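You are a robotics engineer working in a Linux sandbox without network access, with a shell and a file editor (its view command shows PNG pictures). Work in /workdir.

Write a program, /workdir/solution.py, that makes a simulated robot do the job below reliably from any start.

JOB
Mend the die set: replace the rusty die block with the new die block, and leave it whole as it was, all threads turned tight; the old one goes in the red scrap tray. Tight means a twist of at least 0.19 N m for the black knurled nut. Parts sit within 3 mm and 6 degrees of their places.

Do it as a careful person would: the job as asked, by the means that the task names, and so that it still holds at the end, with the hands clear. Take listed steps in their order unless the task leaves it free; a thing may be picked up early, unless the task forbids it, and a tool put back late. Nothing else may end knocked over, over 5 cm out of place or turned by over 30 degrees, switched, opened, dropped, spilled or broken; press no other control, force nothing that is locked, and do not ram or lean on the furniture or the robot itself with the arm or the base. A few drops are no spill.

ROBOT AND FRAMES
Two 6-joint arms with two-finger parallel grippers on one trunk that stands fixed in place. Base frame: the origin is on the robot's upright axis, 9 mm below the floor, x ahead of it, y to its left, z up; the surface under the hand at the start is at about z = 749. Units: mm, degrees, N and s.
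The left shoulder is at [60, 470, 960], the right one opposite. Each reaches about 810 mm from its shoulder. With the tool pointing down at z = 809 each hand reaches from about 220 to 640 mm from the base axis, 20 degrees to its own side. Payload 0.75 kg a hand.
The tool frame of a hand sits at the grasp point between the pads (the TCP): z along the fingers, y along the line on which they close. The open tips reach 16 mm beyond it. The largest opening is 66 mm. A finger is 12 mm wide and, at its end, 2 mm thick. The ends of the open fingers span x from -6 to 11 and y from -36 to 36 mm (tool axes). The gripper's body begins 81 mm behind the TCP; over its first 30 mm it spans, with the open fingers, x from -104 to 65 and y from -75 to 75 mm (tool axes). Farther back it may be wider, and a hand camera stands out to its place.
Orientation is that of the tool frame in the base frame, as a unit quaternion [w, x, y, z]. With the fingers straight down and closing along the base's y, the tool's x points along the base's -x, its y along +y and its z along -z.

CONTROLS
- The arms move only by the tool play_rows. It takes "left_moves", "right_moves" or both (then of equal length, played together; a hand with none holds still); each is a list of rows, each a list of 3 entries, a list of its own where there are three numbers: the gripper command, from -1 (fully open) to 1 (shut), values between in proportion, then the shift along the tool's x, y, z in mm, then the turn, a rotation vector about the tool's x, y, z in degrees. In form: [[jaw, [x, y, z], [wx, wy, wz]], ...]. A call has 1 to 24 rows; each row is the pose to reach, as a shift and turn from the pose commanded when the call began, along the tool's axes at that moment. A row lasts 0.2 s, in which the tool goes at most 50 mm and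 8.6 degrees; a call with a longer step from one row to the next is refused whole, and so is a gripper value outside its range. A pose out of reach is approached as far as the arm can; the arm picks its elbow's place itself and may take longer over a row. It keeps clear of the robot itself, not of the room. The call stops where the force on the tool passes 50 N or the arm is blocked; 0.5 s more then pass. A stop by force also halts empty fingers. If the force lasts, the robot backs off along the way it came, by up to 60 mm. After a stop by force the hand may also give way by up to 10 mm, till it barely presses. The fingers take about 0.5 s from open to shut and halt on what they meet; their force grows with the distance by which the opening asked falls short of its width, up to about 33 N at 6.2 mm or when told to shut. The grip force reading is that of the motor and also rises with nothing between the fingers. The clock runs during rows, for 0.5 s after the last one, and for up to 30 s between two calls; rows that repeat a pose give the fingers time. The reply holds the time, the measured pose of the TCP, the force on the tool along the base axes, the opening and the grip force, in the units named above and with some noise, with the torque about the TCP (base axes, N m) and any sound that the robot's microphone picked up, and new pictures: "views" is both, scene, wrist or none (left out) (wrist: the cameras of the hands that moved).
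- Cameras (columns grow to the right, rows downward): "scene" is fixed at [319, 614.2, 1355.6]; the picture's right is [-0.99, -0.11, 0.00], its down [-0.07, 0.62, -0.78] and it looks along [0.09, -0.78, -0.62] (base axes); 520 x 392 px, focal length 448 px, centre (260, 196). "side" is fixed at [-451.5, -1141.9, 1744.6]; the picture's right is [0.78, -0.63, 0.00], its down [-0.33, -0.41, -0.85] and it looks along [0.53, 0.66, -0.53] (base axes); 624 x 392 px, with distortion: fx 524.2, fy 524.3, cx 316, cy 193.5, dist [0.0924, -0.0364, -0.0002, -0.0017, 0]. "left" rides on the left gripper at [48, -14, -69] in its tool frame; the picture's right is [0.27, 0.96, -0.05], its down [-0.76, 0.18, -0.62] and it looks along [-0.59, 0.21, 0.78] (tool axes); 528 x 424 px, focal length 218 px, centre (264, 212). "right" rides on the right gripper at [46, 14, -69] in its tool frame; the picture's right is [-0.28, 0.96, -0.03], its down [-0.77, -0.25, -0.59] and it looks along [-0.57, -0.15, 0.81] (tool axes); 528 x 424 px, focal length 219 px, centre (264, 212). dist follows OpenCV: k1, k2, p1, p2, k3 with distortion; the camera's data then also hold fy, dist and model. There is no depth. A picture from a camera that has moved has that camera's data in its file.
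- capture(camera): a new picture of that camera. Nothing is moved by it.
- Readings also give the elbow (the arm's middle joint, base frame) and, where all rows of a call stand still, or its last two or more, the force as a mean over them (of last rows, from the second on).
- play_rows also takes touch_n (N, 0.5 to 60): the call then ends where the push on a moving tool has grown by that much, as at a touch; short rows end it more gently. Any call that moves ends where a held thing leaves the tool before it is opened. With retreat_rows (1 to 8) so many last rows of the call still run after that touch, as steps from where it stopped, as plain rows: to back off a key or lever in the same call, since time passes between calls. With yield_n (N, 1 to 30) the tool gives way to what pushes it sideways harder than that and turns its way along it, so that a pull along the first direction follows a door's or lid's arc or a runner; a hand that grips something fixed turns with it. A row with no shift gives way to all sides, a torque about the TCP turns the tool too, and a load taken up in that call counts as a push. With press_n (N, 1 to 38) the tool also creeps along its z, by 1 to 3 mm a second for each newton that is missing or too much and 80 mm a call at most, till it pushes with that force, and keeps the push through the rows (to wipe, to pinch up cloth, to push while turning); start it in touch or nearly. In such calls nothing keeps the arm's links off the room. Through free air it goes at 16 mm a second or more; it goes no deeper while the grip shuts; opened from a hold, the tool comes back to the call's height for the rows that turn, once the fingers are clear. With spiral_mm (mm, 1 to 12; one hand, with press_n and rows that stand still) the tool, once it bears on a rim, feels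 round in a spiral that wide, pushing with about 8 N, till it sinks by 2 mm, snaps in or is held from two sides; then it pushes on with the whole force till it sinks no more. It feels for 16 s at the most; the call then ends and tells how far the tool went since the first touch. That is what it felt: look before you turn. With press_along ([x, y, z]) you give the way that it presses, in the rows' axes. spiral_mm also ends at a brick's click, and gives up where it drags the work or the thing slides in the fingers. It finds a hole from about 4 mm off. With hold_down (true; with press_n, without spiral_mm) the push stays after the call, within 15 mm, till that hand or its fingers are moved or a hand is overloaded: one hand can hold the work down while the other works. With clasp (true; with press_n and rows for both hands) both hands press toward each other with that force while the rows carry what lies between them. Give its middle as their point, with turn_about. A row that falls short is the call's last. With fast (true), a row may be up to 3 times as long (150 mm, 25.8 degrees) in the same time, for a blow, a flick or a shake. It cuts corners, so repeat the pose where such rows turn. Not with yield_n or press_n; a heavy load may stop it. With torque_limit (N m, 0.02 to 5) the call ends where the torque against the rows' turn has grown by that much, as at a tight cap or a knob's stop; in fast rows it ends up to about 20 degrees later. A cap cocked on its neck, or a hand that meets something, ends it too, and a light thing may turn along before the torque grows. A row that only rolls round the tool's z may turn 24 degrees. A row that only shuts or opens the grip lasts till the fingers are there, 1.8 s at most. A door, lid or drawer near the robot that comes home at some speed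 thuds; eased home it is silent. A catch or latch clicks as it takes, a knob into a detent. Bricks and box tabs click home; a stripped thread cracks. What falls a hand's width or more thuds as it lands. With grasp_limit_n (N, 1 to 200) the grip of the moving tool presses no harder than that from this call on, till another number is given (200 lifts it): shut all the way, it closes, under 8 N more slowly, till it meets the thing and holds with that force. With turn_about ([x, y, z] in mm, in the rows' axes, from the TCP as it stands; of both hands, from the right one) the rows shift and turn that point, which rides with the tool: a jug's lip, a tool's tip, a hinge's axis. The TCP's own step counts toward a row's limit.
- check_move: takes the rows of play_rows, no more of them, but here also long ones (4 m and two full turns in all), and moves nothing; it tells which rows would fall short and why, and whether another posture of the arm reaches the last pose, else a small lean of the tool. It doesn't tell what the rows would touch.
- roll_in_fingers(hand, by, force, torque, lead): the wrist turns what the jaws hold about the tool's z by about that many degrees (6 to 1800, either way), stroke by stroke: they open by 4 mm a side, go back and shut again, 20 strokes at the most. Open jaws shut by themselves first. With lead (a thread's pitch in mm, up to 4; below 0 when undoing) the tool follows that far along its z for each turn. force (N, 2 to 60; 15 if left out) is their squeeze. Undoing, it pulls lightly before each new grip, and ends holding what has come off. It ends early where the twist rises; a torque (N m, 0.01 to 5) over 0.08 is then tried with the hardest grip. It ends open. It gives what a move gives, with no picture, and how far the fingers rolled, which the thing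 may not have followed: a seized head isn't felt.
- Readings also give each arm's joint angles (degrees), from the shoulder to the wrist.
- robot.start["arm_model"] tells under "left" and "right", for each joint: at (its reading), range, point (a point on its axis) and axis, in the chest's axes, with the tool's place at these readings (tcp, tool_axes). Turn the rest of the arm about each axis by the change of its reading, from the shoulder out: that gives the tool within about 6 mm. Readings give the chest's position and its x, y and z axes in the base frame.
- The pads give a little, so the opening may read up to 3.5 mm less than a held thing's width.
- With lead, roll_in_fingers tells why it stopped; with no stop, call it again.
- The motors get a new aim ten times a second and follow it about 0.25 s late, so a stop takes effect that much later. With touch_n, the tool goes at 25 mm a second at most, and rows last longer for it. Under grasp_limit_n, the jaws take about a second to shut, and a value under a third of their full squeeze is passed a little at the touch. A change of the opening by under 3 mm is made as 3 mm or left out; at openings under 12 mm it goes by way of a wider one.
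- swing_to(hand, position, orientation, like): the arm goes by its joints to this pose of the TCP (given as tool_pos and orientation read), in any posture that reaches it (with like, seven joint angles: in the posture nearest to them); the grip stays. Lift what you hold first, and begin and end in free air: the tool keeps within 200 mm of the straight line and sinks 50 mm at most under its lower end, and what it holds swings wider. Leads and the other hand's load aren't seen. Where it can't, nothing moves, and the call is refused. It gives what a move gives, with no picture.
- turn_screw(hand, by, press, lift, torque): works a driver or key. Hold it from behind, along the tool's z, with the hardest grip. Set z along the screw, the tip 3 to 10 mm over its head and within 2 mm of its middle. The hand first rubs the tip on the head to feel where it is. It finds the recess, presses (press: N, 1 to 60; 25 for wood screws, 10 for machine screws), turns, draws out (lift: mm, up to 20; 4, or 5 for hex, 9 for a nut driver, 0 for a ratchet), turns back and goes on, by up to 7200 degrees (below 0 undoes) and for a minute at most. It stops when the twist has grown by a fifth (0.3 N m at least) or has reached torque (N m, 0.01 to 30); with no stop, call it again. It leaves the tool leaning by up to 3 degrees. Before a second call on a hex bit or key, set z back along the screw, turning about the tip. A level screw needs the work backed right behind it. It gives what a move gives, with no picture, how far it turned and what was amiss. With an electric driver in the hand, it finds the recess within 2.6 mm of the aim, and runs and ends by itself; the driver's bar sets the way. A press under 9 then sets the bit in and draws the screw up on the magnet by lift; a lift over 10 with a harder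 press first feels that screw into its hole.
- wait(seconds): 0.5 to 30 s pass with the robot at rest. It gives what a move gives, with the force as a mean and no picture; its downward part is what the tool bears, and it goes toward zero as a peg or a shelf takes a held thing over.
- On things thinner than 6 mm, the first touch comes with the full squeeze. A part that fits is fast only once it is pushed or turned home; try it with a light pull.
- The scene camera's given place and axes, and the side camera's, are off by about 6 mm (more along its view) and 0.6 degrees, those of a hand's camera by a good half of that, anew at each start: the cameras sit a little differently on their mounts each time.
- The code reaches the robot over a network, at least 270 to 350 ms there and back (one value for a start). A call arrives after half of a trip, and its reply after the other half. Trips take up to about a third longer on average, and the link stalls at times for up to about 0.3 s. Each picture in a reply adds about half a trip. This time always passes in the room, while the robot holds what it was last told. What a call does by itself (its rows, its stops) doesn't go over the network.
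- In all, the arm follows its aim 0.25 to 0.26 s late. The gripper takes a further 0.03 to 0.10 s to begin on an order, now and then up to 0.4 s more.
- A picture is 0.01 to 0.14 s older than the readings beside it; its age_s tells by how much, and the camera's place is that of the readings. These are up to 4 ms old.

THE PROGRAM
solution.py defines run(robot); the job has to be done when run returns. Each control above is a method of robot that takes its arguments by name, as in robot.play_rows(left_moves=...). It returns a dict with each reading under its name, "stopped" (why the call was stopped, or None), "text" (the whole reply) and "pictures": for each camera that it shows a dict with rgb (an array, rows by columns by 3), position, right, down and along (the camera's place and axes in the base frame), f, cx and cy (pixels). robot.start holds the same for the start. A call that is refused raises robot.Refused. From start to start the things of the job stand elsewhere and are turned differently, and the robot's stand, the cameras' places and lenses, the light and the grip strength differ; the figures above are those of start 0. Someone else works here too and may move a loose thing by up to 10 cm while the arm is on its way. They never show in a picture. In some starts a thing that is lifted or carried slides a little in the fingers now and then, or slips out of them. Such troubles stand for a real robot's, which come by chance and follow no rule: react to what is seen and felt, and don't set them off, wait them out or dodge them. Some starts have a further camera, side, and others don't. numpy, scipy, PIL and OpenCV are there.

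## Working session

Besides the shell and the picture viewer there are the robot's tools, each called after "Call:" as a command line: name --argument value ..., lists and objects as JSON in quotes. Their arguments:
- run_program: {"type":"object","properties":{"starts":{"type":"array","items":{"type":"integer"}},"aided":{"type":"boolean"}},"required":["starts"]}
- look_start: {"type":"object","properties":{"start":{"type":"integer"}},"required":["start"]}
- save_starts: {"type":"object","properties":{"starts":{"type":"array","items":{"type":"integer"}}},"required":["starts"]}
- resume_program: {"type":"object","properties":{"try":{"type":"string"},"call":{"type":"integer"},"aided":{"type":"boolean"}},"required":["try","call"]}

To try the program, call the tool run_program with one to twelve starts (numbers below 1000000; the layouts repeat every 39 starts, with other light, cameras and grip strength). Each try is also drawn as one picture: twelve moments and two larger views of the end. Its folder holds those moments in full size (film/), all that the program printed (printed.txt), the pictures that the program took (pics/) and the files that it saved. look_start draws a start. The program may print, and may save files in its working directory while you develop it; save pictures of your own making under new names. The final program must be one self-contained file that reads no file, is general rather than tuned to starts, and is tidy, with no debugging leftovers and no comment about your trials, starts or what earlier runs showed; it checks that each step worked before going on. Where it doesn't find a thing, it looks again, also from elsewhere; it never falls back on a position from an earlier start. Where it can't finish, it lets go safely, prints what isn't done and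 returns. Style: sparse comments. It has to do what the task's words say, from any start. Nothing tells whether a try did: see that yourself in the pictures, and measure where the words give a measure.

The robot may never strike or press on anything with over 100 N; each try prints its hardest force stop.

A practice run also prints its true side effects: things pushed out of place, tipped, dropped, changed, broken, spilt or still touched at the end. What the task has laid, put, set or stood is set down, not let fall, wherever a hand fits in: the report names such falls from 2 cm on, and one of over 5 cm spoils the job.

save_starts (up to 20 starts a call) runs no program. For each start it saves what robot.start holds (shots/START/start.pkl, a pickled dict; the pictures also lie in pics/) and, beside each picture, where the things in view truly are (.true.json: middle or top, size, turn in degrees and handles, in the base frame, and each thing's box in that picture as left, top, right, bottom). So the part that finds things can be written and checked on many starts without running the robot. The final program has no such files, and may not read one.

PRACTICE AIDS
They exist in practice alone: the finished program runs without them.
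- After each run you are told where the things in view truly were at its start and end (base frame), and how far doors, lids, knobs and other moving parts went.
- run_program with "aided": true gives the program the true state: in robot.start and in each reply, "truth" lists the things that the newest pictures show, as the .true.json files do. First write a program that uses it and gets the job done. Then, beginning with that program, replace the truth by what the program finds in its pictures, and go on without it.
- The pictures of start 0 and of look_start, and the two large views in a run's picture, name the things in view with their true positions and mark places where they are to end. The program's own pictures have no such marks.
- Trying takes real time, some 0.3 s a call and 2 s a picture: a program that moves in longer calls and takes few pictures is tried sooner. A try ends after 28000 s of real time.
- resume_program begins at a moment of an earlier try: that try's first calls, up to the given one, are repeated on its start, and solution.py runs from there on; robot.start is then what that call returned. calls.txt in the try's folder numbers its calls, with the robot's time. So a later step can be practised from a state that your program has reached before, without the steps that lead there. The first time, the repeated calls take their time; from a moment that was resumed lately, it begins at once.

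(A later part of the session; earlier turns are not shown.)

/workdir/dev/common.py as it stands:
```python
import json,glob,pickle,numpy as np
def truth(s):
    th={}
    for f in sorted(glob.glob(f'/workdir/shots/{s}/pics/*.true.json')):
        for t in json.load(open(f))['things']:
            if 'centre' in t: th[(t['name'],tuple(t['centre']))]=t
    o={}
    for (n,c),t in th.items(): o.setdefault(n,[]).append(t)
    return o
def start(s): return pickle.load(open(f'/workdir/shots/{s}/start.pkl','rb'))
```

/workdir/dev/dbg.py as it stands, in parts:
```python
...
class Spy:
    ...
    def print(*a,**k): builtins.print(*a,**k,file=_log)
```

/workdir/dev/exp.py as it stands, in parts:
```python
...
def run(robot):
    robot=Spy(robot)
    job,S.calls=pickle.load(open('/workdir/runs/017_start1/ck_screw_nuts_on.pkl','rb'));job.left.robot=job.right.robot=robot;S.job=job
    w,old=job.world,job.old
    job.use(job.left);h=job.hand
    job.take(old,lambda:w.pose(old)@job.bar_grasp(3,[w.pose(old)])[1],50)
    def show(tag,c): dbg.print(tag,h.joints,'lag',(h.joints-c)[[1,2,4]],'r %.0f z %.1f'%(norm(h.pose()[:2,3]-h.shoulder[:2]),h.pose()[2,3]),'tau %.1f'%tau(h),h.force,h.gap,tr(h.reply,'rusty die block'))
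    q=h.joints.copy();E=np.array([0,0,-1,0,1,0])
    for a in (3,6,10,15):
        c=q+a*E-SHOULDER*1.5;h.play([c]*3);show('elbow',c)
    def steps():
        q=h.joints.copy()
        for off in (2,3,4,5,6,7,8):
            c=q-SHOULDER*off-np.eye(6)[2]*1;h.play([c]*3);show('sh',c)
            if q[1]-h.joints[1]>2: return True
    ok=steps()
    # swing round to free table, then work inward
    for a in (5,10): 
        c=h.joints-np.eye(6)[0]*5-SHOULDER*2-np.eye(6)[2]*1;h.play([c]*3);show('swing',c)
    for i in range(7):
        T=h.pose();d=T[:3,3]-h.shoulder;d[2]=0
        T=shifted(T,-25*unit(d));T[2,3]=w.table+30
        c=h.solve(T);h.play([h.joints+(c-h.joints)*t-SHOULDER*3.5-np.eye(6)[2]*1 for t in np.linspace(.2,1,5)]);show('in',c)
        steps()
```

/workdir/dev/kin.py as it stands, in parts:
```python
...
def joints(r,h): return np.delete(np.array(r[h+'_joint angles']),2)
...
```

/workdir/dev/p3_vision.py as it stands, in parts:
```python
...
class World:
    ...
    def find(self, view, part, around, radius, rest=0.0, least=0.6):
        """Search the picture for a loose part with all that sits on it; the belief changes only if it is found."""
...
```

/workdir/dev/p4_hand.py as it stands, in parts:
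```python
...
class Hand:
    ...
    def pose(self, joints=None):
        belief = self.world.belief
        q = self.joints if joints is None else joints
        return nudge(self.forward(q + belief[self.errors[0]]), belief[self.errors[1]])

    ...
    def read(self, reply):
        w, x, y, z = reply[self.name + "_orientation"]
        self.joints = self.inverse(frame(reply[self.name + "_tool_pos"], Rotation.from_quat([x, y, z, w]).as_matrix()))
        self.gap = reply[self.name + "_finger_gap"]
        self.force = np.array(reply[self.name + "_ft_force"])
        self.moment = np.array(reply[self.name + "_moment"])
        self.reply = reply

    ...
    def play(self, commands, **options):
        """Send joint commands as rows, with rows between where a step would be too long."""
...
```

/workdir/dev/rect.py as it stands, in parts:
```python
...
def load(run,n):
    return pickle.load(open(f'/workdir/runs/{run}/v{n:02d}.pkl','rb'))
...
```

```bash
cd /workdir/runs/020_start1 && cut -c1-190 log.txt | tail -n +6
```

```text
take rusty die block [ 0.15 -0.99  2.92  0.2  -0.36 -0.15] 23.7
elbow [-63.21  56.42  54.02 -11.02  44.57  16.73] lag [1.52 0.08 0.41] r 649 z 783.1 tau 1.6 [-12.5  21.7  -3.4] 23.7 [(330, -122, 769, -76, 0)]
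elbow [-63.15  56.28  51.06 -10.97  47.43  16.59] lag [1.37 0.12 0.27] r 655 z 799.7 tau 1.4 [-14.2  24.1  -3.8] 23.7 [(332, -128, 785, -76, 0)]
elbow [-63.08  56.13  47.32 -11.    51.3   16.6 ] lag [1.22 0.38 0.15] r 660 z 820.1 tau 1.3 [-13.4  24.7  -4.6] 23.7 [(334, -133, 805, -76, 1)]
elbow [-62.96  56.65  41.17 -10.93  57.15  16.57] lag [ 1.75 -0.77  1.  ] r 666 z 846.2 tau 1.0 [-14.8  26.5  -5.6] 23.7 [(336, -138, 832, -77, 1)]
sh [-62.75  56.65  39.35 -11.08  58.27  16.54] lag [ 2.   -0.82  1.11] r 669 z 856.8 tau 1.9 [-9.5 17.6 -6.1] 23.7 [(340, -141, 842, -77, 1)]
sh [-62.75  56.71  38.69 -10.92  58.65  16.4 ] lag [ 3.06 -1.48  1.5 ] r 670 z 859.9 tau 3.3 [-10.7  19.5  -8.9] 23.7 [(340, -142, 845, -77, 1)]
sh [-62.7   56.5   38.77 -11.21  58.42  16.53] lag [ 3.85 -1.4   1.27] r 671 z 862.2 tau 4.8 [ -7.6  13.1 -10.5] 23.7 [(340, -143, 848, -77, 1)]
sh [-62.72  56.62  38.51 -11.18  58.55  16.47] lag [ 4.97 -1.66  1.39] r 671 z 862.3 tau 7.7 [ 11.8 -25.1  -9. ] 23.7 [(340, -143, 848, -77, 2)]
STOP 593 stopped in row 3 (left hand): the force on the tool passed its limit at 50 N (the readings [-3.7  7.4 -3.7] [-0.27 -0.02  0.07]
sh [-62.74  56.71  39.8  -10.87  57.85  16.49] lag [ 6.06 -0.36  0.7 ] r 669 z 853.5 tau 1.5 [-3.7  7.4 -3.7] 23.7 [(340, -140, 839, -77, 1)]
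STOP 594 stopped in row 3 (left hand): the force on the tool passed its limit at 50 N (the readings [-0.4  1.1 -3.1] [-0.27 -0.04  0.04]
sh [-62.76  56.84  41.59 -10.94  57.    16.69] lag [ 7.19  1.43 -0.15] r 664 z 841.4 tau 1.7 [-0.4  1.1 -3.1] 23.7 [(338, -136, 827, -77, 1)]
STOP 595 stopped in row 5 (left hand): the arm was blocked; the commanded pose is now the measured  [-4.5  8.4 -3.3] [-0.22 -0.03  0.08]
sh [-62.76  56.83  42.5  -10.89  56.69  16.87] lag [ 8.17  2.33 -0.46] r 662 z 836.1 tau 1.3 [-4.5  8.4 -3.3] 23.7 [(337, -133, 822, -77, 1)]
swing [-67.5   56.96  42.74 -10.88  56.63  16.94] lag [ 2.13  1.23 -0.06] r 661 z 833.1 tau 6.9 [  2.2  -5.4 -11.3] 23.7 [(286, -152, 818, -82, 2)]
swing [-72.27  57.06  42.86 -10.8   56.46  17.  ] lag [ 2.1   1.12 -0.17] r 660 z 831.3 tau 6.8 [  7.9 -23.8  -9.1] 23.7 [(234, -168, 816, -87, 2)]
STOP 598 stopped in row 5 (left hand): the force on the tool passed its limit at 50 N (the readings [-7.4 21.8 -3.5] [-0.23  0.01  0.06]
in [-72.3   57.35  52.23 -11.63  48.81  18.73] lag [ 2.65 -6.53  5.76] r 642 z 778.5 tau 1.7 [-7.4 21.8 -3.5] 23.7 [(228, -149, 763, -87, 4)]
sh [-72.28  57.32  51.27 -10.94  49.2   18.12] lag [1.97 0.04 0.39] r 645 z 784.0 tau 5.1 [-1.3  5.9 -9.1] 23.7 [(231, -153, 769, -87, 3)]
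sh [-72.25  57.33  50.78 -11.11  49.21  18.19] lag [ 2.98 -0.45  0.39] r 648 z 787.1 tau 7.3 [  1.4  -2.5 -12.8] 23.7 [(232, -155, 772, -87, 2)]
sh [-72.28  57.34  50.73 -11.    49.03  18.2 ] lag [ 3.99 -0.5   0.22] r 648 z 787.5 tau 10.0 [ 10.1 -32.8 -16.4] 23.7 [(232, -156, 772, -87, 2)]
sh [-72.23  57.33  50.62 -11.21  49.51  18.47] lag [ 4.98 -0.62  0.7 ] r 647 z 787.8 tau 11.4 [  3.8 -13.7 -19.6] 23.7 [(231, -155, 772, -87, 3)]
sh [-72.2   57.22  50.74 -11.49  49.41  18.65] lag [ 5.87 -0.49  0.6 ] r 647 z 788.4 tau 13.9 [  7.6 -25.7 -23.5] 23.7 [(231, -156, 773, -87, 3)]
STOP 604 stopped in row 3 (left hand): the force on the tool passed its limit at 50 N (the readings [ 0.8 -5.4 -2.7] [-0.21 -0.14  0.07]
sh [-72.25  57.36  50.56 -11.33  49.22  18.45] lag [ 7.01 -0.67  0.41] r 649 z 788.2 tau 1.6 [ 0.8 -5.4 -2.7] 23.7 [(231, -156, 773, -87, 2)]
STOP 605 stopped in row 4 (left hand): the force on the tool passed its limit at 50 N (the readings [-1.8  6.2 -2.4] [-0.26 -0.08  0.08]
sh [-72.26  57.36  51.24 -11.36  49.31  18.42] lag [8.   0.01 0.49] r 645 z 783.9 tau 1.3 [-1.8  6.2 -2.4] 23.7 [(230, -153, 769, -87, 3)]
STOP 606 stopped in row 4 (left hand): the force on the tool passed its limit at 50 N (the readings [-6.  20.2 -0.2] [-0.02  0.15  0.04]
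in [-72.25  57.    55.22 -11.73  46.99  18.4 ] lag [ 4.92 -8.43  4.74] r 634 z 766.3 tau 0.1 [-6.  20.2 -0.2] 23.7 [(227, -141, 751, -87, 4)]
sh [-72.19  56.91  54.46 -11.49  46.93  18.59] lag [ 1.91  0.24 -0.06] r 638 z 772.0 tau 4.9 [-4.6 11.3 -8.8] 23.7 [(229, -145, 757, -87, 3)]
sh [-72.19  56.85  54.56 -11.5   46.89  18.61] lag [ 2.85  0.33 -0.1 ] r 638 z 772.1 tau 6.8 [  0.7  -4.  -12. ] 23.7 [(229, -145, 757, -87, 3)]
sh [-72.22  56.94  54.38 -11.31  46.48  18.26] lag [ 3.94  0.16 -0.51] r 640 z 772.6 tau 10.1 [  9.2 -27.7 -17.7] 23.7 [(230, -147, 757, -86, 3)]
sh [-72.18  56.91  54.16 -11.32  46.74  18.41] lag [ 4.91 -0.06 -0.25] r 640 z 774.0 tau 11.2 [ 12.7 -39.8 -19.5] 23.7 [(230, -147, 759, -86, 3)]
sh [-72.2   56.77  54.41 -11.49  46.67  18.35] lag [ 5.77  0.19 -0.32] r 639 z 774.1 tau 13.7 [ 11.3 -33.6 -23.9] 23.7 [(229, -147, 758, -86, 3)]
STOP 612 stopped in row 3 (left hand): the force on the tool passed its limit at 50 N (the readings [-0.3 -0.3 -3.8] [-0.22 -0.14  0.05]
sh [-72.22  56.9   54.3  -11.69  46.7   18.43] lag [ 6.9   0.08 -0.29] r 640 z 773.3 tau 2.1 [-0.3 -0.3 -3.8] 23.7 [(229, -147, 758, -86, 3)]
STOP 613 stopped in row 4 (left hand): the arm was blocked; the commanded pose is now the measured  [-0.2 -2.2 -4.3] [-0.21 -0.14  0.05]
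sh [-72.23  56.89  54.4  -11.43  47.34  18.23] lag [7.89 0.17 0.35] r 637 z 772.0 tau 2.4 [-0.2 -2.2 -4.3] 23.7 [(229, -144, 757, -86, 4)]
STOP 614 stopped in row 4 (left hand): the force on the tool passed its limit at 50 N (the readings [-7.7 23.5 -0.3] [-0.16 -0.01 -0.03]
in [-72.11  55.8   57.7  -11.97  45.74  18.57] lag [ 5.02 -8.39  3.91] r 629 z 766.2 tau 0.2 [-7.7 23.5 -0.3] 23.7 [(227, -136, 751, -86, 4)]
sh [-72.14  55.81  56.14 -11.44  46.23  18.23] lag [ 2.01 -0.56  0.48] r 635 z 774.8 tau 3.9 [-5.  12.3 -7.1] 23.7 [(229, -142, 759, -86, 3)]
sh [-72.12  55.79  55.73 -11.49  46.24  18.32] lag [ 2.99 -0.97  0.49] r 637 z 777.4 tau 6.1 [  2.   -6.4 -10.7] 23.7 [(230, -144, 762, -86, 3)]
sh [-72.08  55.82  55.64 -11.72  46.11  18.5 ] lag [ 4.02 -1.05  0.36] r 638 z 777.9 tau 8.5 [  9.3 -30.2 -14.7] 23.7 [(230, -145, 763, -86, 3)]
sh [-72.09  55.73  56.27 -11.73  45.7   18.5 ] lag [ 4.93 -0.42 -0.04] r 636 z 775.5 tau 10.5 [ 13.2 -38.1 -18.3] 23.7 [(230, -144, 760, -86, 3)]
sh [-72.09  55.72  56.24 -11.69  46.03  18.44] lag [ 5.92 -0.45  0.28] r 636 z 775.4 tau 13.5 [ 11.7 -34.4 -23.6] 23.7 [(229, -143, 760, -86, 3)]
STOP 620 stopped in row 2 (left hand): the force on the tool passed its limit at 50 N (the readings [-2.5  4.2 -3.3] [-0.2  -0.12  0.1 ]
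sh [-72.16  55.79  56.34 -11.75  45.95  18.43] lag [ 7.   -0.36  0.2 ] r 635 z 774.1 tau 1.8 [-2.5  4.2 -3.3] 23.7 [(229, -142, 759, -86, 3)]
STOP 621 stopped in row 4 (left hand): the force on the tool passed its limit at 50 N (the readings [ 0.5 -0.7 -2.5] [-0.2  -0.13  0.06]
sh [-72.09  55.77  57.07 -11.96  45.89  18.76] lag [7.97 0.38 0.15] r 632 z 770.0 tau 1.4 [ 0.5 -0.7 -2.5] 23.7 [(228, -139, 755, -86, 4)]
in [-72.02  51.42  66.63 -12.96  41.09  19.33] lag [ 1.71 -1.61  0.23] r 609 z 766.3 tau 10.9 [ 13.6 -43.6 -20.3] 23.7 [(221, -117, 751, -86, 4)]
sh [-72.06  51.29  66.76 -12.7   40.93  19.31] lag [ 1.87  1.14 -0.16] r 609 z 767.1 tau 5.8 [ -0.4   6.2 -10.8] 23.7 [(221, -117, 752, -86, 4)]
sh [-72.07  51.25  65.91 -12.53  41.53  19.14] lag [2.83 0.28 0.44] r 612 z 771.7 tau 7.4 [  2.3  -5.5 -13.7] 23.7 [(222, -120, 756, -86, 4)]
sh [-72.03  51.31  65.78 -12.78  41.07  19.46] lag [ 3.89  0.15 -0.02] r 615 z 772.5 tau 9.4 [  9.6 -26.7 -17.3] 23.7 [(223, -122, 757, -86, 3)]
sh [-72.02  51.24  65.87 -12.71  41.22  19.49] lag [4.81 0.25 0.13] r 614 z 772.5 tau 11.1 [  6.  -18.7 -20.4] 23.7 [(223, -121, 757, -86, 4)]
sh [-72.02  51.29  65.72 -12.7   41.4   19.3 ] lag [5.87 0.09 0.32] r 614 z 772.6 tau 13.0 [ 10.1 -30.8 -23.8] 23.7 [(222, -121, 757, -86, 4)]
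STOP 628 stopped in row 3 (left hand): the force on the tool passed its limit at 50 N (the readings [ 0.9 -3.5 -4. ] [ 0.01 -0.07  0.05]
sh [-72.08  51.36  65.75 -12.9   41.26  19.54] lag [6.94 0.12 0.17] r 614 z 771.9 tau 2.2 [ 0.9 -3.5 -4. ] 23.7 [(222, -121, 757, -86, 4)]
STOP 629 stopped in row 4 (left hand): the arm was blocked; the commanded pose is now the measured  [ 1.3 -4.7 -1.9] [ 0.04 -0.01 -0.04]
sh [-72.13  51.32  66.24 -12.54  41.39  19.06] lag [7.9  0.62 0.3 ] r 611 z 769.2 tau 1.0 [ 1.3 -4.7 -1.9] 23.7 [(222, -118, 754, -86, 4)]
in [-71.98  47.2   75.13 -13.76  37.09  20.08] lag [ 1.31 -0.79 -0.13] r 587 z 766.6 tau 11.0 [ 12.3 -37.6 -21.4] 23.7 [(215, -95, 751, -85, 5)]
sh [-71.96  47.19  75.1  -13.81  37.14  20.29] lag [1.99 0.98 0.05] r 587 z 766.8 tau 5.9 [  1.6  -2.8 -11.5] 23.7 [(215, -95, 751, -85, 4)]
sh [-71.93  47.13  74.79 -13.78  37.6   20.22] lag [2.93 0.67 0.52] r 587 z 768.6 tau 7.5 [ -1.1  -0.5 -14.6] 23.7 [(215, -95, 753, -86, 5)]
sh [-71.89  47.12  74.75 -13.81  37.39  20.22] lag [3.92 0.62 0.31] r 588 z 769.2 tau 10.0 [  5.2 -16.1 -19.3] 23.7 [(216, -96, 754, -85, 4)]
sh [-71.88  47.1   74.75 -13.86  37.43  20.4 ] lag [4.9  0.62 0.35] r 588 z 769.4 tau 12.2 [  3.4 -11.5 -23.6] 23.7 [(215, -96, 754, -86, 4)]
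sh [-71.85  47.12  74.75 -13.52  37.41  20.38] lag [5.92 0.62 0.33] r 588 z 769.1 tau 14.3 [  8.2 -26.2 -27.7] 23.7 [(216, -96, 754, -86, 4)]
STOP 636 stopped in row 3 (left hand): the arm was blocked; the commanded pose is now the measured  [-2.2  6.1 -3.4] [-0.23 -0.03  0.05]
sh [-71.94  47.21  74.71 -13.23  37.64  19.99] lag [7.01 0.58 0.55] r 587 z 768.0 tau 1.7 [-2.2  6.1 -3.4] 23.7 [(216, -94, 753, -86, 5)]
STOP 637 stopped in row 4 (left hand): the arm was blocked; the commanded pose is now the measured  [-0.1  0.1 -3.3] [-0.2  -0.05  0.07]
sh [-71.95  47.16  74.92 -13.68  37.24  20.18] lag [7.96 0.8  0.16] r 588 z 768.0 tau 1.7 [-0.1  0.1 -3.3] 23.7 [(216, -95, 753, -85, 4)]
in [-71.28  43.66  82.33 -14.94  33.52  21.36] lag [ 1.56 -1.19 -0.26] r 566 z 766.8 tau 11.4 [ 13.4 -36.4 -23.1] 23.7 [(214, -72, 751, -85, 5)]
sh [-71.28  43.6   82.16 -14.89  33.47  21.22] lag [ 1.94  0.82 -0.04] r 567 z 768.4 tau 5.5 [ -1.9   5.8 -11.1] 23.7 [(215, -74, 753, -85, 4)]
sh [-71.27  43.58  82.09 -15.17  33.65  21.58] lag [2.92 0.76 0.13] r 567 z 768.9 tau 7.2 [  0.   -0.7 -14.6] 23.7 [(215, -74, 754, -85, 4)]
sh [-71.27  42.33  82.22 -15.06  33.07  21.45] lag [ 2.67  0.89 -0.45] r 572 z 781.2 tau 7.2 [  0.7  -2.4 -14.5] 23.7 [(217, -79, 766, -85, 3)]
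sh [-71.22  41.28  82.   -15.36  33.59  21.88] lag [2.62 0.66 0.07] r 575 z 792.3 tau 6.7 [  2.8  -7.4 -13.3] 23.7 [(217, -82, 777, -85, 2)]
in [-70.83  38.62  88.57 -18.06  28.01  25.2 ] lag [-0.7  -1.41  0.28] r 561 z 789.6 tau 6.3 [  8.4 -18.4 -12.6] 23.7 [(216, -68, 774, -85, 1)]
sh [-70.83  38.43  88.48 -18.44  27.95  25.4 ] lag [ 1.81  0.91 -0.06] r 562 z 792.2 tau 5.0 [ -2.3   5.4 -10.8] 23.7 [(216, -70, 777, -85, 2)]
sh [-70.78  38.17  88.26 -18.21  27.93  25.22] lag [ 2.55  0.69 -0.08] r 564 z 796.0 tau 6.8 [  3.6  -8.8 -14. ] 23.7 [(217, -71, 780, -85, 2)]
sh [-70.79  37.2   88.23 -18.42  27.95  25.44] lag [ 2.58  0.67 -0.06] r 567 z 805.7 tau 7.2 [  3.2  -8.7 -14.7] 23.7 [(217, -75, 790, -85, 2)]
sh [-70.76  36.16  88.25 -18.12  27.95  25.23] lag [ 2.54  0.68 -0.07] r 570 z 815.8 tau 7.1 [  5.2 -11.7 -14.1] 23.7 [(219, -77, 800, -85, 3)]
```

```bash
cd /workdir
cat dev/plan_draw.py; cat dev/t_plan.py; ls dev; python3 - <<'E'
import sys;sys.path.insert(0,'/workdir/dev')
from common import *
import numpy as np
for s in range(39):
    T={t['name']:t for t in truth(s) if 'centre' in t} if isinstance(truth(s),list) else truth(s)
    def c(n): return np.array(T[n]['centre'][:2]) if n in T else np.array([np.nan]*2)
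    R=np.array([60,-470]);L=np.array([60,470])
    print(s,'set',c('die set sole'),round(np.linalg.norm(c('die set sole')-R)),'new',np.linalg.norm(c('new die block')-R).round(),'tray',c('red scrap tray'),np.linalg.norm(c('red scrap tray')-L).round())
E
```

```text
import sys; sys.path.insert(0,'/workdir/dev')
from common import *; from mont import mont; import cv2,collections
names=collections.Counter();ims=[]
for s in range(40):
    T=truth(s);im=np.full((200,380,3),255,np.uint8)
    P=lambda x,y:(int(190-y/4),int(215-x/4))
    for sy in(470,-470): cv2.circle(im,P(60,sy),int(585/4),(200,200,200))
    for n,l in T.items():
        names[n]+=1
        for t in l:
            if 'size' not in t: continue
            a=np.radians(t.get('yaw',0));c=np.array(t['centre'][:2]);R=np.array([[np.cos(a),-np.sin(a)],[np.sin(a),np.cos(a)]])
            pts=[P(*(c+R@(np.array(t['size'][:2])*[i,j]/2))) for i,j in((1,1),(1,-1),(-1,-1),(-1,1))]
            col=(0,0,255) if 'tray' in n else (255,0,0) if 'new' in n else (0,0,0) if 'sole' in n else (0,150,200)
            cv2.polylines(im,[np.array(pts)],True,col)
    cv2.putText(im,str(s),(2,14),0,.5,(0,0,0));cv2.rectangle(im,(0,0),(379,199),(0,0,0));ims.append(im)
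print(names);cv2.imwrite('/tmp/m.png',mont(ims,5))
import sys,time; sys.path.insert(0,'/workdir/dev')
from dbg import *; from mont import mont
ims=[]
for s in (0,5,7,8,12,14,20,26,27,30):
    w,R,V,sole,new=pickle.load(open(f'/tmp/w{s}.pkl','rb'));L=Hand(R.robot,'left',w);t=time.time()
    F=Table(w,V,sole,L,R);p=F.work_place(False);taken=[(p,SOLE_ROOM)];g=[]
    for room in (BAR_ROOM, BAR_ROOM, NUT_ROOM, NUT_ROOM):
        place,gain=F.parking(room,taken,len(taken)==1);g.append((round(gain),round(F.clearance(place[None],room,taken)[0])));taken.append((place,room))
    print(s,(p-F.home).round(),stretch(R,p[None],STUDS).round(),g,round(time.time()-t,1))
    im=np.zeros((*F.SHAPE,3),np.uint8);im[F.bare]=(90,160,90);im[F.cover(F.home,SOLE_ROOM,3)]=(200,200,200)
    for (pl,room),c in zip(taken,((0,0,0),(0,100,220),(255,80,0),(40,40,40),(40,40,40))): im[F.cover(pl,room,3*(room is SOLE_ROOM))]=c
    ims.append(im[::-1,::-1].copy())
cv2.imwrite('/tmp/m.png',mont(ims,4))
__pycache__
bundle.py
common.py
crop.py
dbg.py
ed.py
exp.py
fingerfit.py
freefit.py
geo.py
kin.py
lst.py
lst.txt
mont.py
p1_geom.py
p2_parts.py
p3_vision.py
p4_hand.py
p5_plan.py
p6_job.py
plan_draw.py
rect.py
t_cal.py
t_det.py
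t_plan.py
t_survey.pyTraceback (most recent call last):
  File "<stdin>", line 8, in <module>
  File "<stdin>", line 6, in c
TypeError: list indices must be integers or slices, not str
```

```bash
cd /workdir && python3 - <<'E'
import sys;sys.path.insert(0,'/workdir/dev')
from common import *
import numpy as np
for s in range(39):
    T=truth(s)
    def c(n):
        l=[t for t in T.get(n,[]) if 'centre' in t]
        return np.array(l[0]['centre'][:2]) if l else np.array([np.nan]*2)
    R=np.array([60,-470]);L=np.array([60,470])
    k=[t['size'][0]/284 for t in T.get('die set sole',[])]
    print(s,'k%.2f'%(k[0] if k else 0),'set',c('die set sole').astype(int),round(np.linalg.norm(c('die set sole')-R)),'new',np.linalg.norm(c('new die block')-R).round(),'tray',np.linalg.norm(c('red scrap tray')-L).round(),end=' | ' if s%2==0 else '\n')
E
python3 dev/plan_draw.py; ls /tmp/w*.pkl
```

```text
0 k0.99 set [ 481 -109] 555 new 391.0 tray 502.0 | 1 k1.08 set [444 -53] 567 new 326.0 tray 504.0
2 k1.08 set [434 -95] 530 new 446.0 tray 469.0 | 3 k0.96 set [436  -3] 600 new 404.0 tray 480.0
4 k0.97 set [477 -70] 578 new 321.0 tray 492.0 | 5 k1.05 set [ 424 -141] 491 new 319.0 tray 538.0
6 k1.08 set [490 -60] 594 new 435.0 tray 446.0 | 7 k0.93 set [452 -51] 574 new 450.0 tray 539.0
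8 k1.01 set [440  32] 630 new 424.0 tray 430.0 | 9 k1.08 set [406 -24] 564 new 387.0 tray 487.0
10 k0.98 set [366 122] 666 new 469.0 tray 347.0 | 11 k0.96 set [ 471 -155] 518 new 435.0 tray 639.0
12 k1.02 set [491 -71] 587 new 454.0 tray 354.0 | 13 k0.95 set [ 372 -103] 482 new 447.0 tray 492.0
14 k0.96 set [395  36] 607 new 461.0 tray 421.0 | 15 k0.96 set [441  32] 630 new 435.0 tray 381.0
16 k0.94 set [415 -47] 552 new 375.0 tray 411.0 | 17 k0.94 set [456 -34] 589 new 427.0 tray 442.0
18 k1.05 set [371 -17] 549 new 364.0 tray 534.0 | 19 k0.96 set [ 415 -158] 473 new 283.0 tray 458.0
20 k0.96 set [280 -21] 500 new 506.0 tray 407.0 | 21 k0.92 set [463  32] 644 new 485.0 tray 436.0
22 k0.94 set [ 423 -131] 497 new 426.0 tray 483.0 | 23 k0.95 set [380   5] 573 new 533.0 tray 502.0
24 k0.95 set [425 -33] 569 new 480.0 tray 525.0 | 25 k0.93 set [ 443 -140] 506 new 316.0 tray 495.0
26 k0.95 set [ 433 -126] 507 new 378.0 tray 514.0 | 27 k1.03 set [398 -84] 513 new 534.0 tray 540.0
28 k0.99 set [452 -39] 583 new 368.0 tray 419.0 | 29 k0.95 set [ 434 -109] 520 new 355.0 tray 476.0
30 k0.94 set [442  10] 613 new 529.0 tray 463.0 | 31 k0.99 set [474 -38] 598 new 451.0 tray 396.0
32 k0.99 set [ 456 -200] 479 new 270.0 tray 608.0 | 33 k1.03 set [484 -61] 589 new 385.0 tray 448.0
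34 k1.00 set [ 460 -109] 539 new 408.0 tray 541.0 | 35 k0.97 set [439 -98] 531 new 489.0 tray 513.0
36 k0.94 set [339  -3] 544 new 453.0 tray 394.0 | 37 k1.07 set [500 -67] 597 new 418.0 tray 482.0
38 k1.04 set [403 -73] 525 new 477.0 tray 628.0 | Counter({'die set sole': 40, 'new die block': 40, 'blue retainer': 40, 'black knurled nut': 40, 'rusty die block': 40, 'red scrap tray': 40, 'spares board': 31, 'punch pin': 29, 'die set leaflet': 25})
/tmp/w0.pkl
/tmp/w12.pkl
/tmp/w14.pkl
/tmp/w20.pkl
/tmp/w26.pkl
/tmp/w27.pkl
/tmp/w30.pkl
/tmp/w5.pkl
/tmp/w7.pkl
/tmp/w8.pkl
```

View /tmp/m.png

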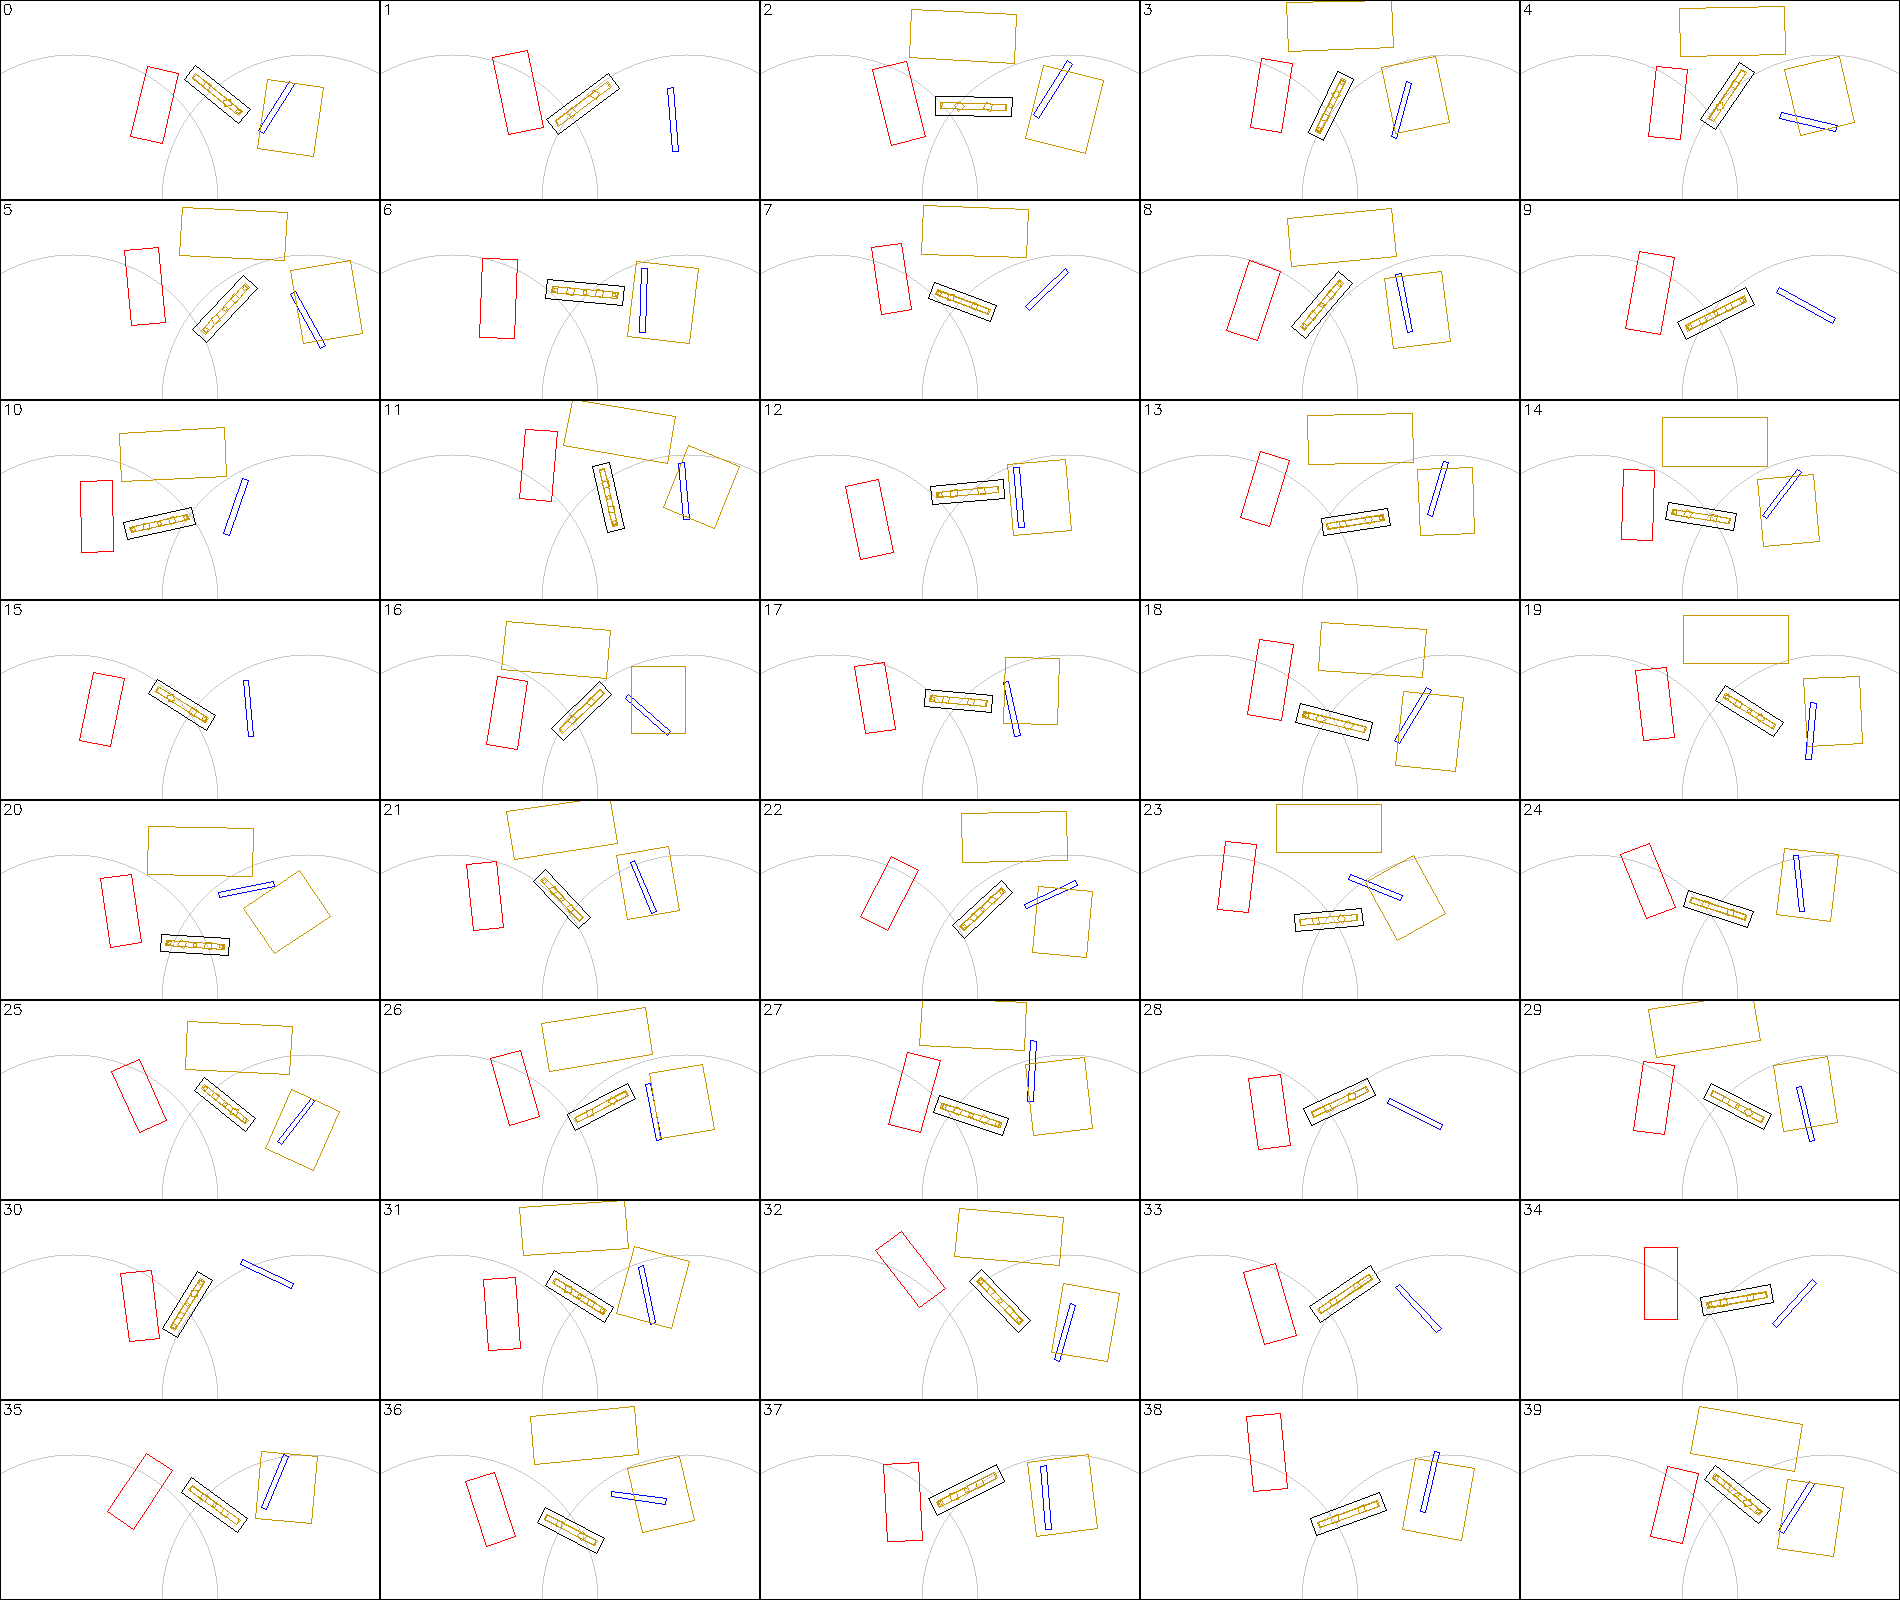

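```bash
cd /workdir/dev && python3 - <<'E'
from dbg import *
import glob
for r in sorted(glob.glob('/workdir/runs/01[5-7]_start*')):
    try: job,_=pickle.load(open(r+'/ck_screw_nuts_on.pkl','rb'))
    except Exception as e: print(r,e);continue
    w=job.world;o=w.pose(job.old)[:2,3];s=w.pose(job.sole)[:2,3]
    L=open(r+'/log.txt').read();L=L[L.find('== screw_nuts_on'):]
    print(r[-10:],'k %.2f'%w.scale,'table %.0f'%w.table,'old',o.round(),'left lever %.0f'%norm(o-job.left.shoulder[:2]),'set lever %.0f'%norm(s-job.right.shoulder[:2]),'stops',L.count('STOP'),'band',job.right.band)
E
python3 t_plan.py
```

```text
015_start7 k 0.92 table 747 old [328. -83.] left lever 614 set lever 522 stops 1 band [0.12 1.05 0.29 0.05 0.17 0.12]
/workdir/runs/016_start7 [Errno 2] No such file or directory: '/workdir/runs/016_start7/ck_screw_nuts_on.pkl'
017_start0 k 0.99 table 749 old [342. -53.] left lever 594 set lever 504 stops 0 band [0.18 1.1  0.6  0.1  0.2  0.14]
017_start1 k 1.08 table 746 old [ 338. -117.] left lever 649 set lever 509 stops 2 band [0.13 1.3  0.44 0.16 0.25 0.17]
017_start2 k 1.08 table 737 old [ 337. -109.] left lever 642 set lever 514 stops 2 band [0.11 1.22 0.33 0.17 0.06 0.29]
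017_start3 k 0.96 table 748 old [ 367. -104.] left lever 651 set lever 538 stops 0 band [0.15 1.18 0.33 0.13 0.11 0.19]
017_start5 k 1.05 table 742 old [451. -45.] left lever 647 set lever 484 stops 2 band [0.16 1.05 0.39 0.11 0.21 0.21]
017_start8 k 1.01 table 747 old [308. -96.] left lever 618 set lever 496 stops 2 band [0.26 1.24 0.6  0.34 0.21 0.12]
0 [-55. -18.  21.] [[554. 460.]] [(-17, 18), (-16, 18), (-28, 18), (-32, 18)] 1.8
5 [0. 0. 0.] [[486. 494.]] [(-20, 19), (-17, 18), (-31, 18), (-31, 18)] 1.8
7 [-44. -47.  13.] [[557. 470.]] [(-15, 19), (-16, 18), (-28, 18), (-34, 20)] 1.8
8 [-50. -64.  -0.] [[558. 554.]] [(-29, 16), (-100, 18), (-31, 18), (-38, 18)] 1.8
12 [-118.  -10.   -1.] [[541. 463.]] [(-42, 14), (-17, 18), (-30, 18), (-39, 17)] 1.8
14 [-38. -78.  25.] [[554. 488.]] [(-19, 18), (-17, 19), (-88, 18), (-87, 9)] 1.8
20 [0. 0. 0.] [[547. 448.]] [(-17, 19), (-31, 18), (-36, 20), (-38, 18)] 1.7
26 [0. 0. 0.] [[523. 495.]] [(-18, 18), (-18, 18), (-25, 18), (-27, 18)] 1.8
27 [ 12. -19.   6.] [[557. 466.]] [(-49, 13), (-17, 18), (-30, 20), (-43, 18)] 1.8
30 [-22. -94. -38.] [[556. 509.]] [(-27, 16), (-59, 14), (-22, 18), (-55, 15)] 1.8
```

View /tmp/m.png

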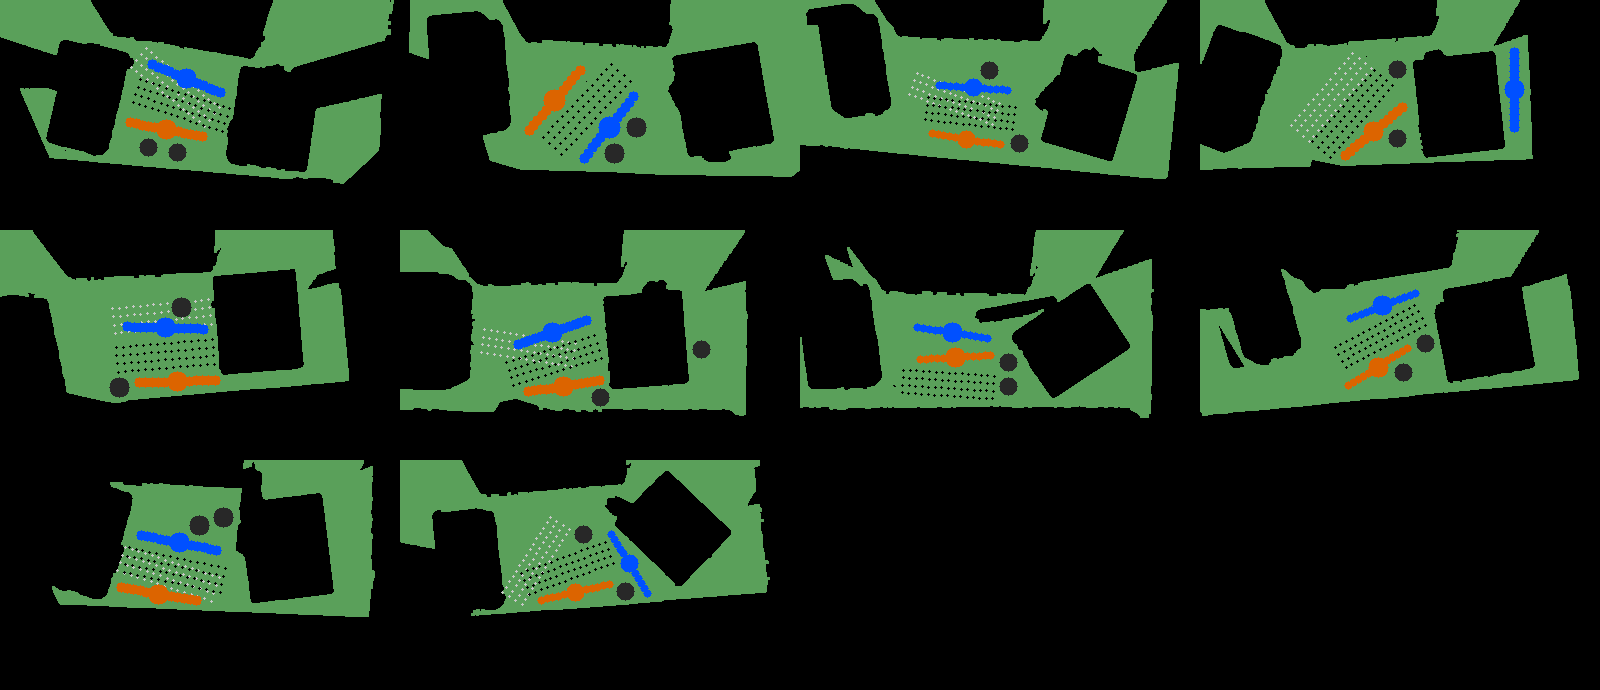

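```bash
cd /workdir && python3 - <<'E'
s=open('dev/exp.py').read()
i=s.index("    q=h.joints.copy();E=")
s=s[:i]+'''    q=h.joints.copy();E=np.array([0,0,-1,0,1,0])
    for a in (4,8,11):
        c=q+a*E-SHOULDER*1.5;h.play([c]*3);show('elbow',c)
    for amp,pat in ((1,[1,-1]),(1,[1,1,-1,-1]),(2,[1,-1]),(2,[1,.5,0,-.5,-1][::-1]),(3,[1,-1]),(3,[1,.5,0,-.5,-1][::-1]),(4,[1,.5,0,-.5,-1][::-1])):
        q=h.joints.copy()
        c=q-SHOULDER*3.5-np.eye(6)[2]*0.3
        h.play([c+amp*p*E for p in (pat*12)[:20]]+[c]*2);show(f'bob {amp} {len(pat)}',c)
        if h.pose()[2,3]>w.table+110:
            T=h.pose();c=h.joints-5*E-SHOULDER*2;h.play([c]*3);show('flex',c)
    W=np.eye(6)[4]
    for amp in (2,4):
        q=h.joints.copy()
        c=q-SHOULDER*3.5-np.eye(6)[2]*0.3
        h.play([c+amp*p*W for p in [1,-1]*10]+[c]*2);show(f'wrist {amp}',c)
'''
open('dev/exp.py','w').write(s)
E
```

```text
(no output)
```

Call:
resume_program --try "017_start1" --call 564 --aided true

```text
start 1: the program ran to its end; ended at 1161 s after 33 calls; force stops 0; side effects: ds old is still touched; picture: runs/021_start1/film.png
truly, at the start (base frame, mm): die set sole middle [444.0, -53.0, 777.0], turned -53.0 degrees; new die block middle [381.0, -412.0, 768.0], turned 4.0 degrees; blue retainer middle [444.0, -53.0, 797.0], turned -53.0 degrees; black knurled nut middle [409.0, -7.0, 810.0], turned 53.0 degrees; black knurled nut middle [480.0, -100.0, 811.0], turned 63.0 degrees; rusty die block middle [444.0, -53.0, 766.0], turned -53.0 degrees; red scrap tray top [490.0, 208.0, 751.0], turned -78.0 degrees; red scrap tray middle [490.0, 208.0, 766.0], turned -78.0 degrees
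truly, at the end (base frame, mm): die set sole middle [411.0, -112.0, 777.0], turned -79.0 degrees; new die block middle [411.0, -112.0, 766.0], turned -79.0 degrees; punch pin middle [411.0, -112.0, 775.0], turned -63.0 degrees; punch pin middle [432.0, -227.0, 775.0], turned -94.0 degrees; blue retainer middle [411.0, -112.0, 797.0], turned -79.0 degrees; black knurled nut middle [400.0, -55.0, 810.0], turned 85.0 degrees; black knurled nut middle [422.0, -170.0, 810.0], turned -63.0 degrees; rusty die block middle [368.0, -131.0, 846.0], turned -75.0 degrees; red scrap tray top [490.0, 208.0, 751.0], turned -78.0 degrees; spares board middle [490.0, -468.0, 758.0], turned -81.0 degrees; red scrap tray middle [490.0, 208.0, 766.0], turned -78.0 degrees; die set leaflet middle [755.0, -85.0, 880.0], turned -85.0 degrees
```

```bash
cd /workdir/runs/021_start1 && cut -c1-190 log.txt | tail -n +6
```

```text
take rusty die block [ 0.86 -0.93  1.96  0.16 -0.68  0.31] 23.7
elbow [-63.31  56.33  53.27 -10.17  44.99  15.64] lag [1.39 0.12 0.37] r 652 z 788.2 tau 1.6 [-13.   21.5  -3.6] 23.7 [(332, -124, 774, -76, 0)]
elbow [-63.18  56.38  49.04 -10.2   49.07  15.88] lag [ 1.45 -0.11  0.45] r 659 z 809.0 tau 1.0 [-8.6 14.7 -2.8] 23.7 [(335, -131, 795, -76, 0)]
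elbow [-63.12  56.26  46.38 -10.42  51.83  16.08] lag [1.32 0.24 0.2 ] r 662 z 823.9 tau 1.8 [-12.6  24.8  -5.6] 23.7 [(336, -135, 810, -77, 0)]
bob 1 2 [-62.7   56.42  45.35 -11.1   52.8   16.47] lag [ 3.66 -0.73  0.97] r 663 z 827.7 tau 6.0 [ -1.5   1.4 -10.6] 23.7 [(339, -135, 814, -76, 1)]
bob 1 4 [-62.33  56.29  44.56 -11.56  53.62  16.86] lag [ 3.37 -0.49  0.82] r 664 z 833.4 tau 4.2 [-6.7 12.4 -8.8] 23.7 [(342, -135, 820, -76, 1)]
bob 2 2 [-61.94  56.21  44.39 -12.18  54.05  17.36] lag [3.42 0.13 0.43] r 664 z 835.1 tau 6.1 [ -4.9   9.5 -11.7] 23.7 [(344, -133, 821, -76, 2)]
bob 2 5 [-61.58  56.24  42.65 -12.72  55.37  17.77] lag [ 3.54 -1.44  1.32] r 667 z 844.5 tau 4.7 [ 10.2 -20.6  -5.3] 23.7 [(347, -135, 831, -76, 2)]
bob 3 2 [-61.15  56.05  41.61 -12.72  56.38  17.7 ] lag [ 3.3  -0.74  1.01] r 668 z 852.3 tau 4.2 [-6.3 13.7 -9.2] 23.7 [(352, -134, 838, -76, 2)]
bob 3 5 [-60.88  56.07  40.65 -13.16  57.06  17.77] lag [ 3.52 -0.66  0.67] r 669 z 857.7 tau 5.8 [ 12.8 -22.7  -6.2] 23.7 [(354, -135, 844, -76, 3)]
flex [-60.51  56.41  45.79 -13.82  52.47  18.45] lag [2.35 0.14 0.41] r 663 z 826.4 tau 4.0 [  9.1 -15.7  -5.3] 23.7 [(354, -127, 813, -75, 3)]
bob 4 5 [-60.17  56.28  43.63 -13.95  54.19  18.37] lag [ 3.36 -1.87  1.72] r 667 z 839.9 tau 4.1 [ 10.  -17.5  -4.8] 23.7 [(359, -129, 826, -75, 3)]
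wrist 2 [-59.77  56.21  42.13 -14.23  54.89  18.24] lag [ 3.43 -1.19  0.7 ] r 671 z 849.8 tau 5.8 [  5.7 -10.   -8.5] 23.7 [(364, -131, 836, -75, 4)]
wrist 4 [-59.34  55.95  41.09 -14.48  56.16  18.37] lag [ 3.25 -0.74  1.27] r 671 z 858.0 tau 4.1 [-7.6 11.4 -9. ] 23.7 [(367, -131, 844, -75, 4)]
```

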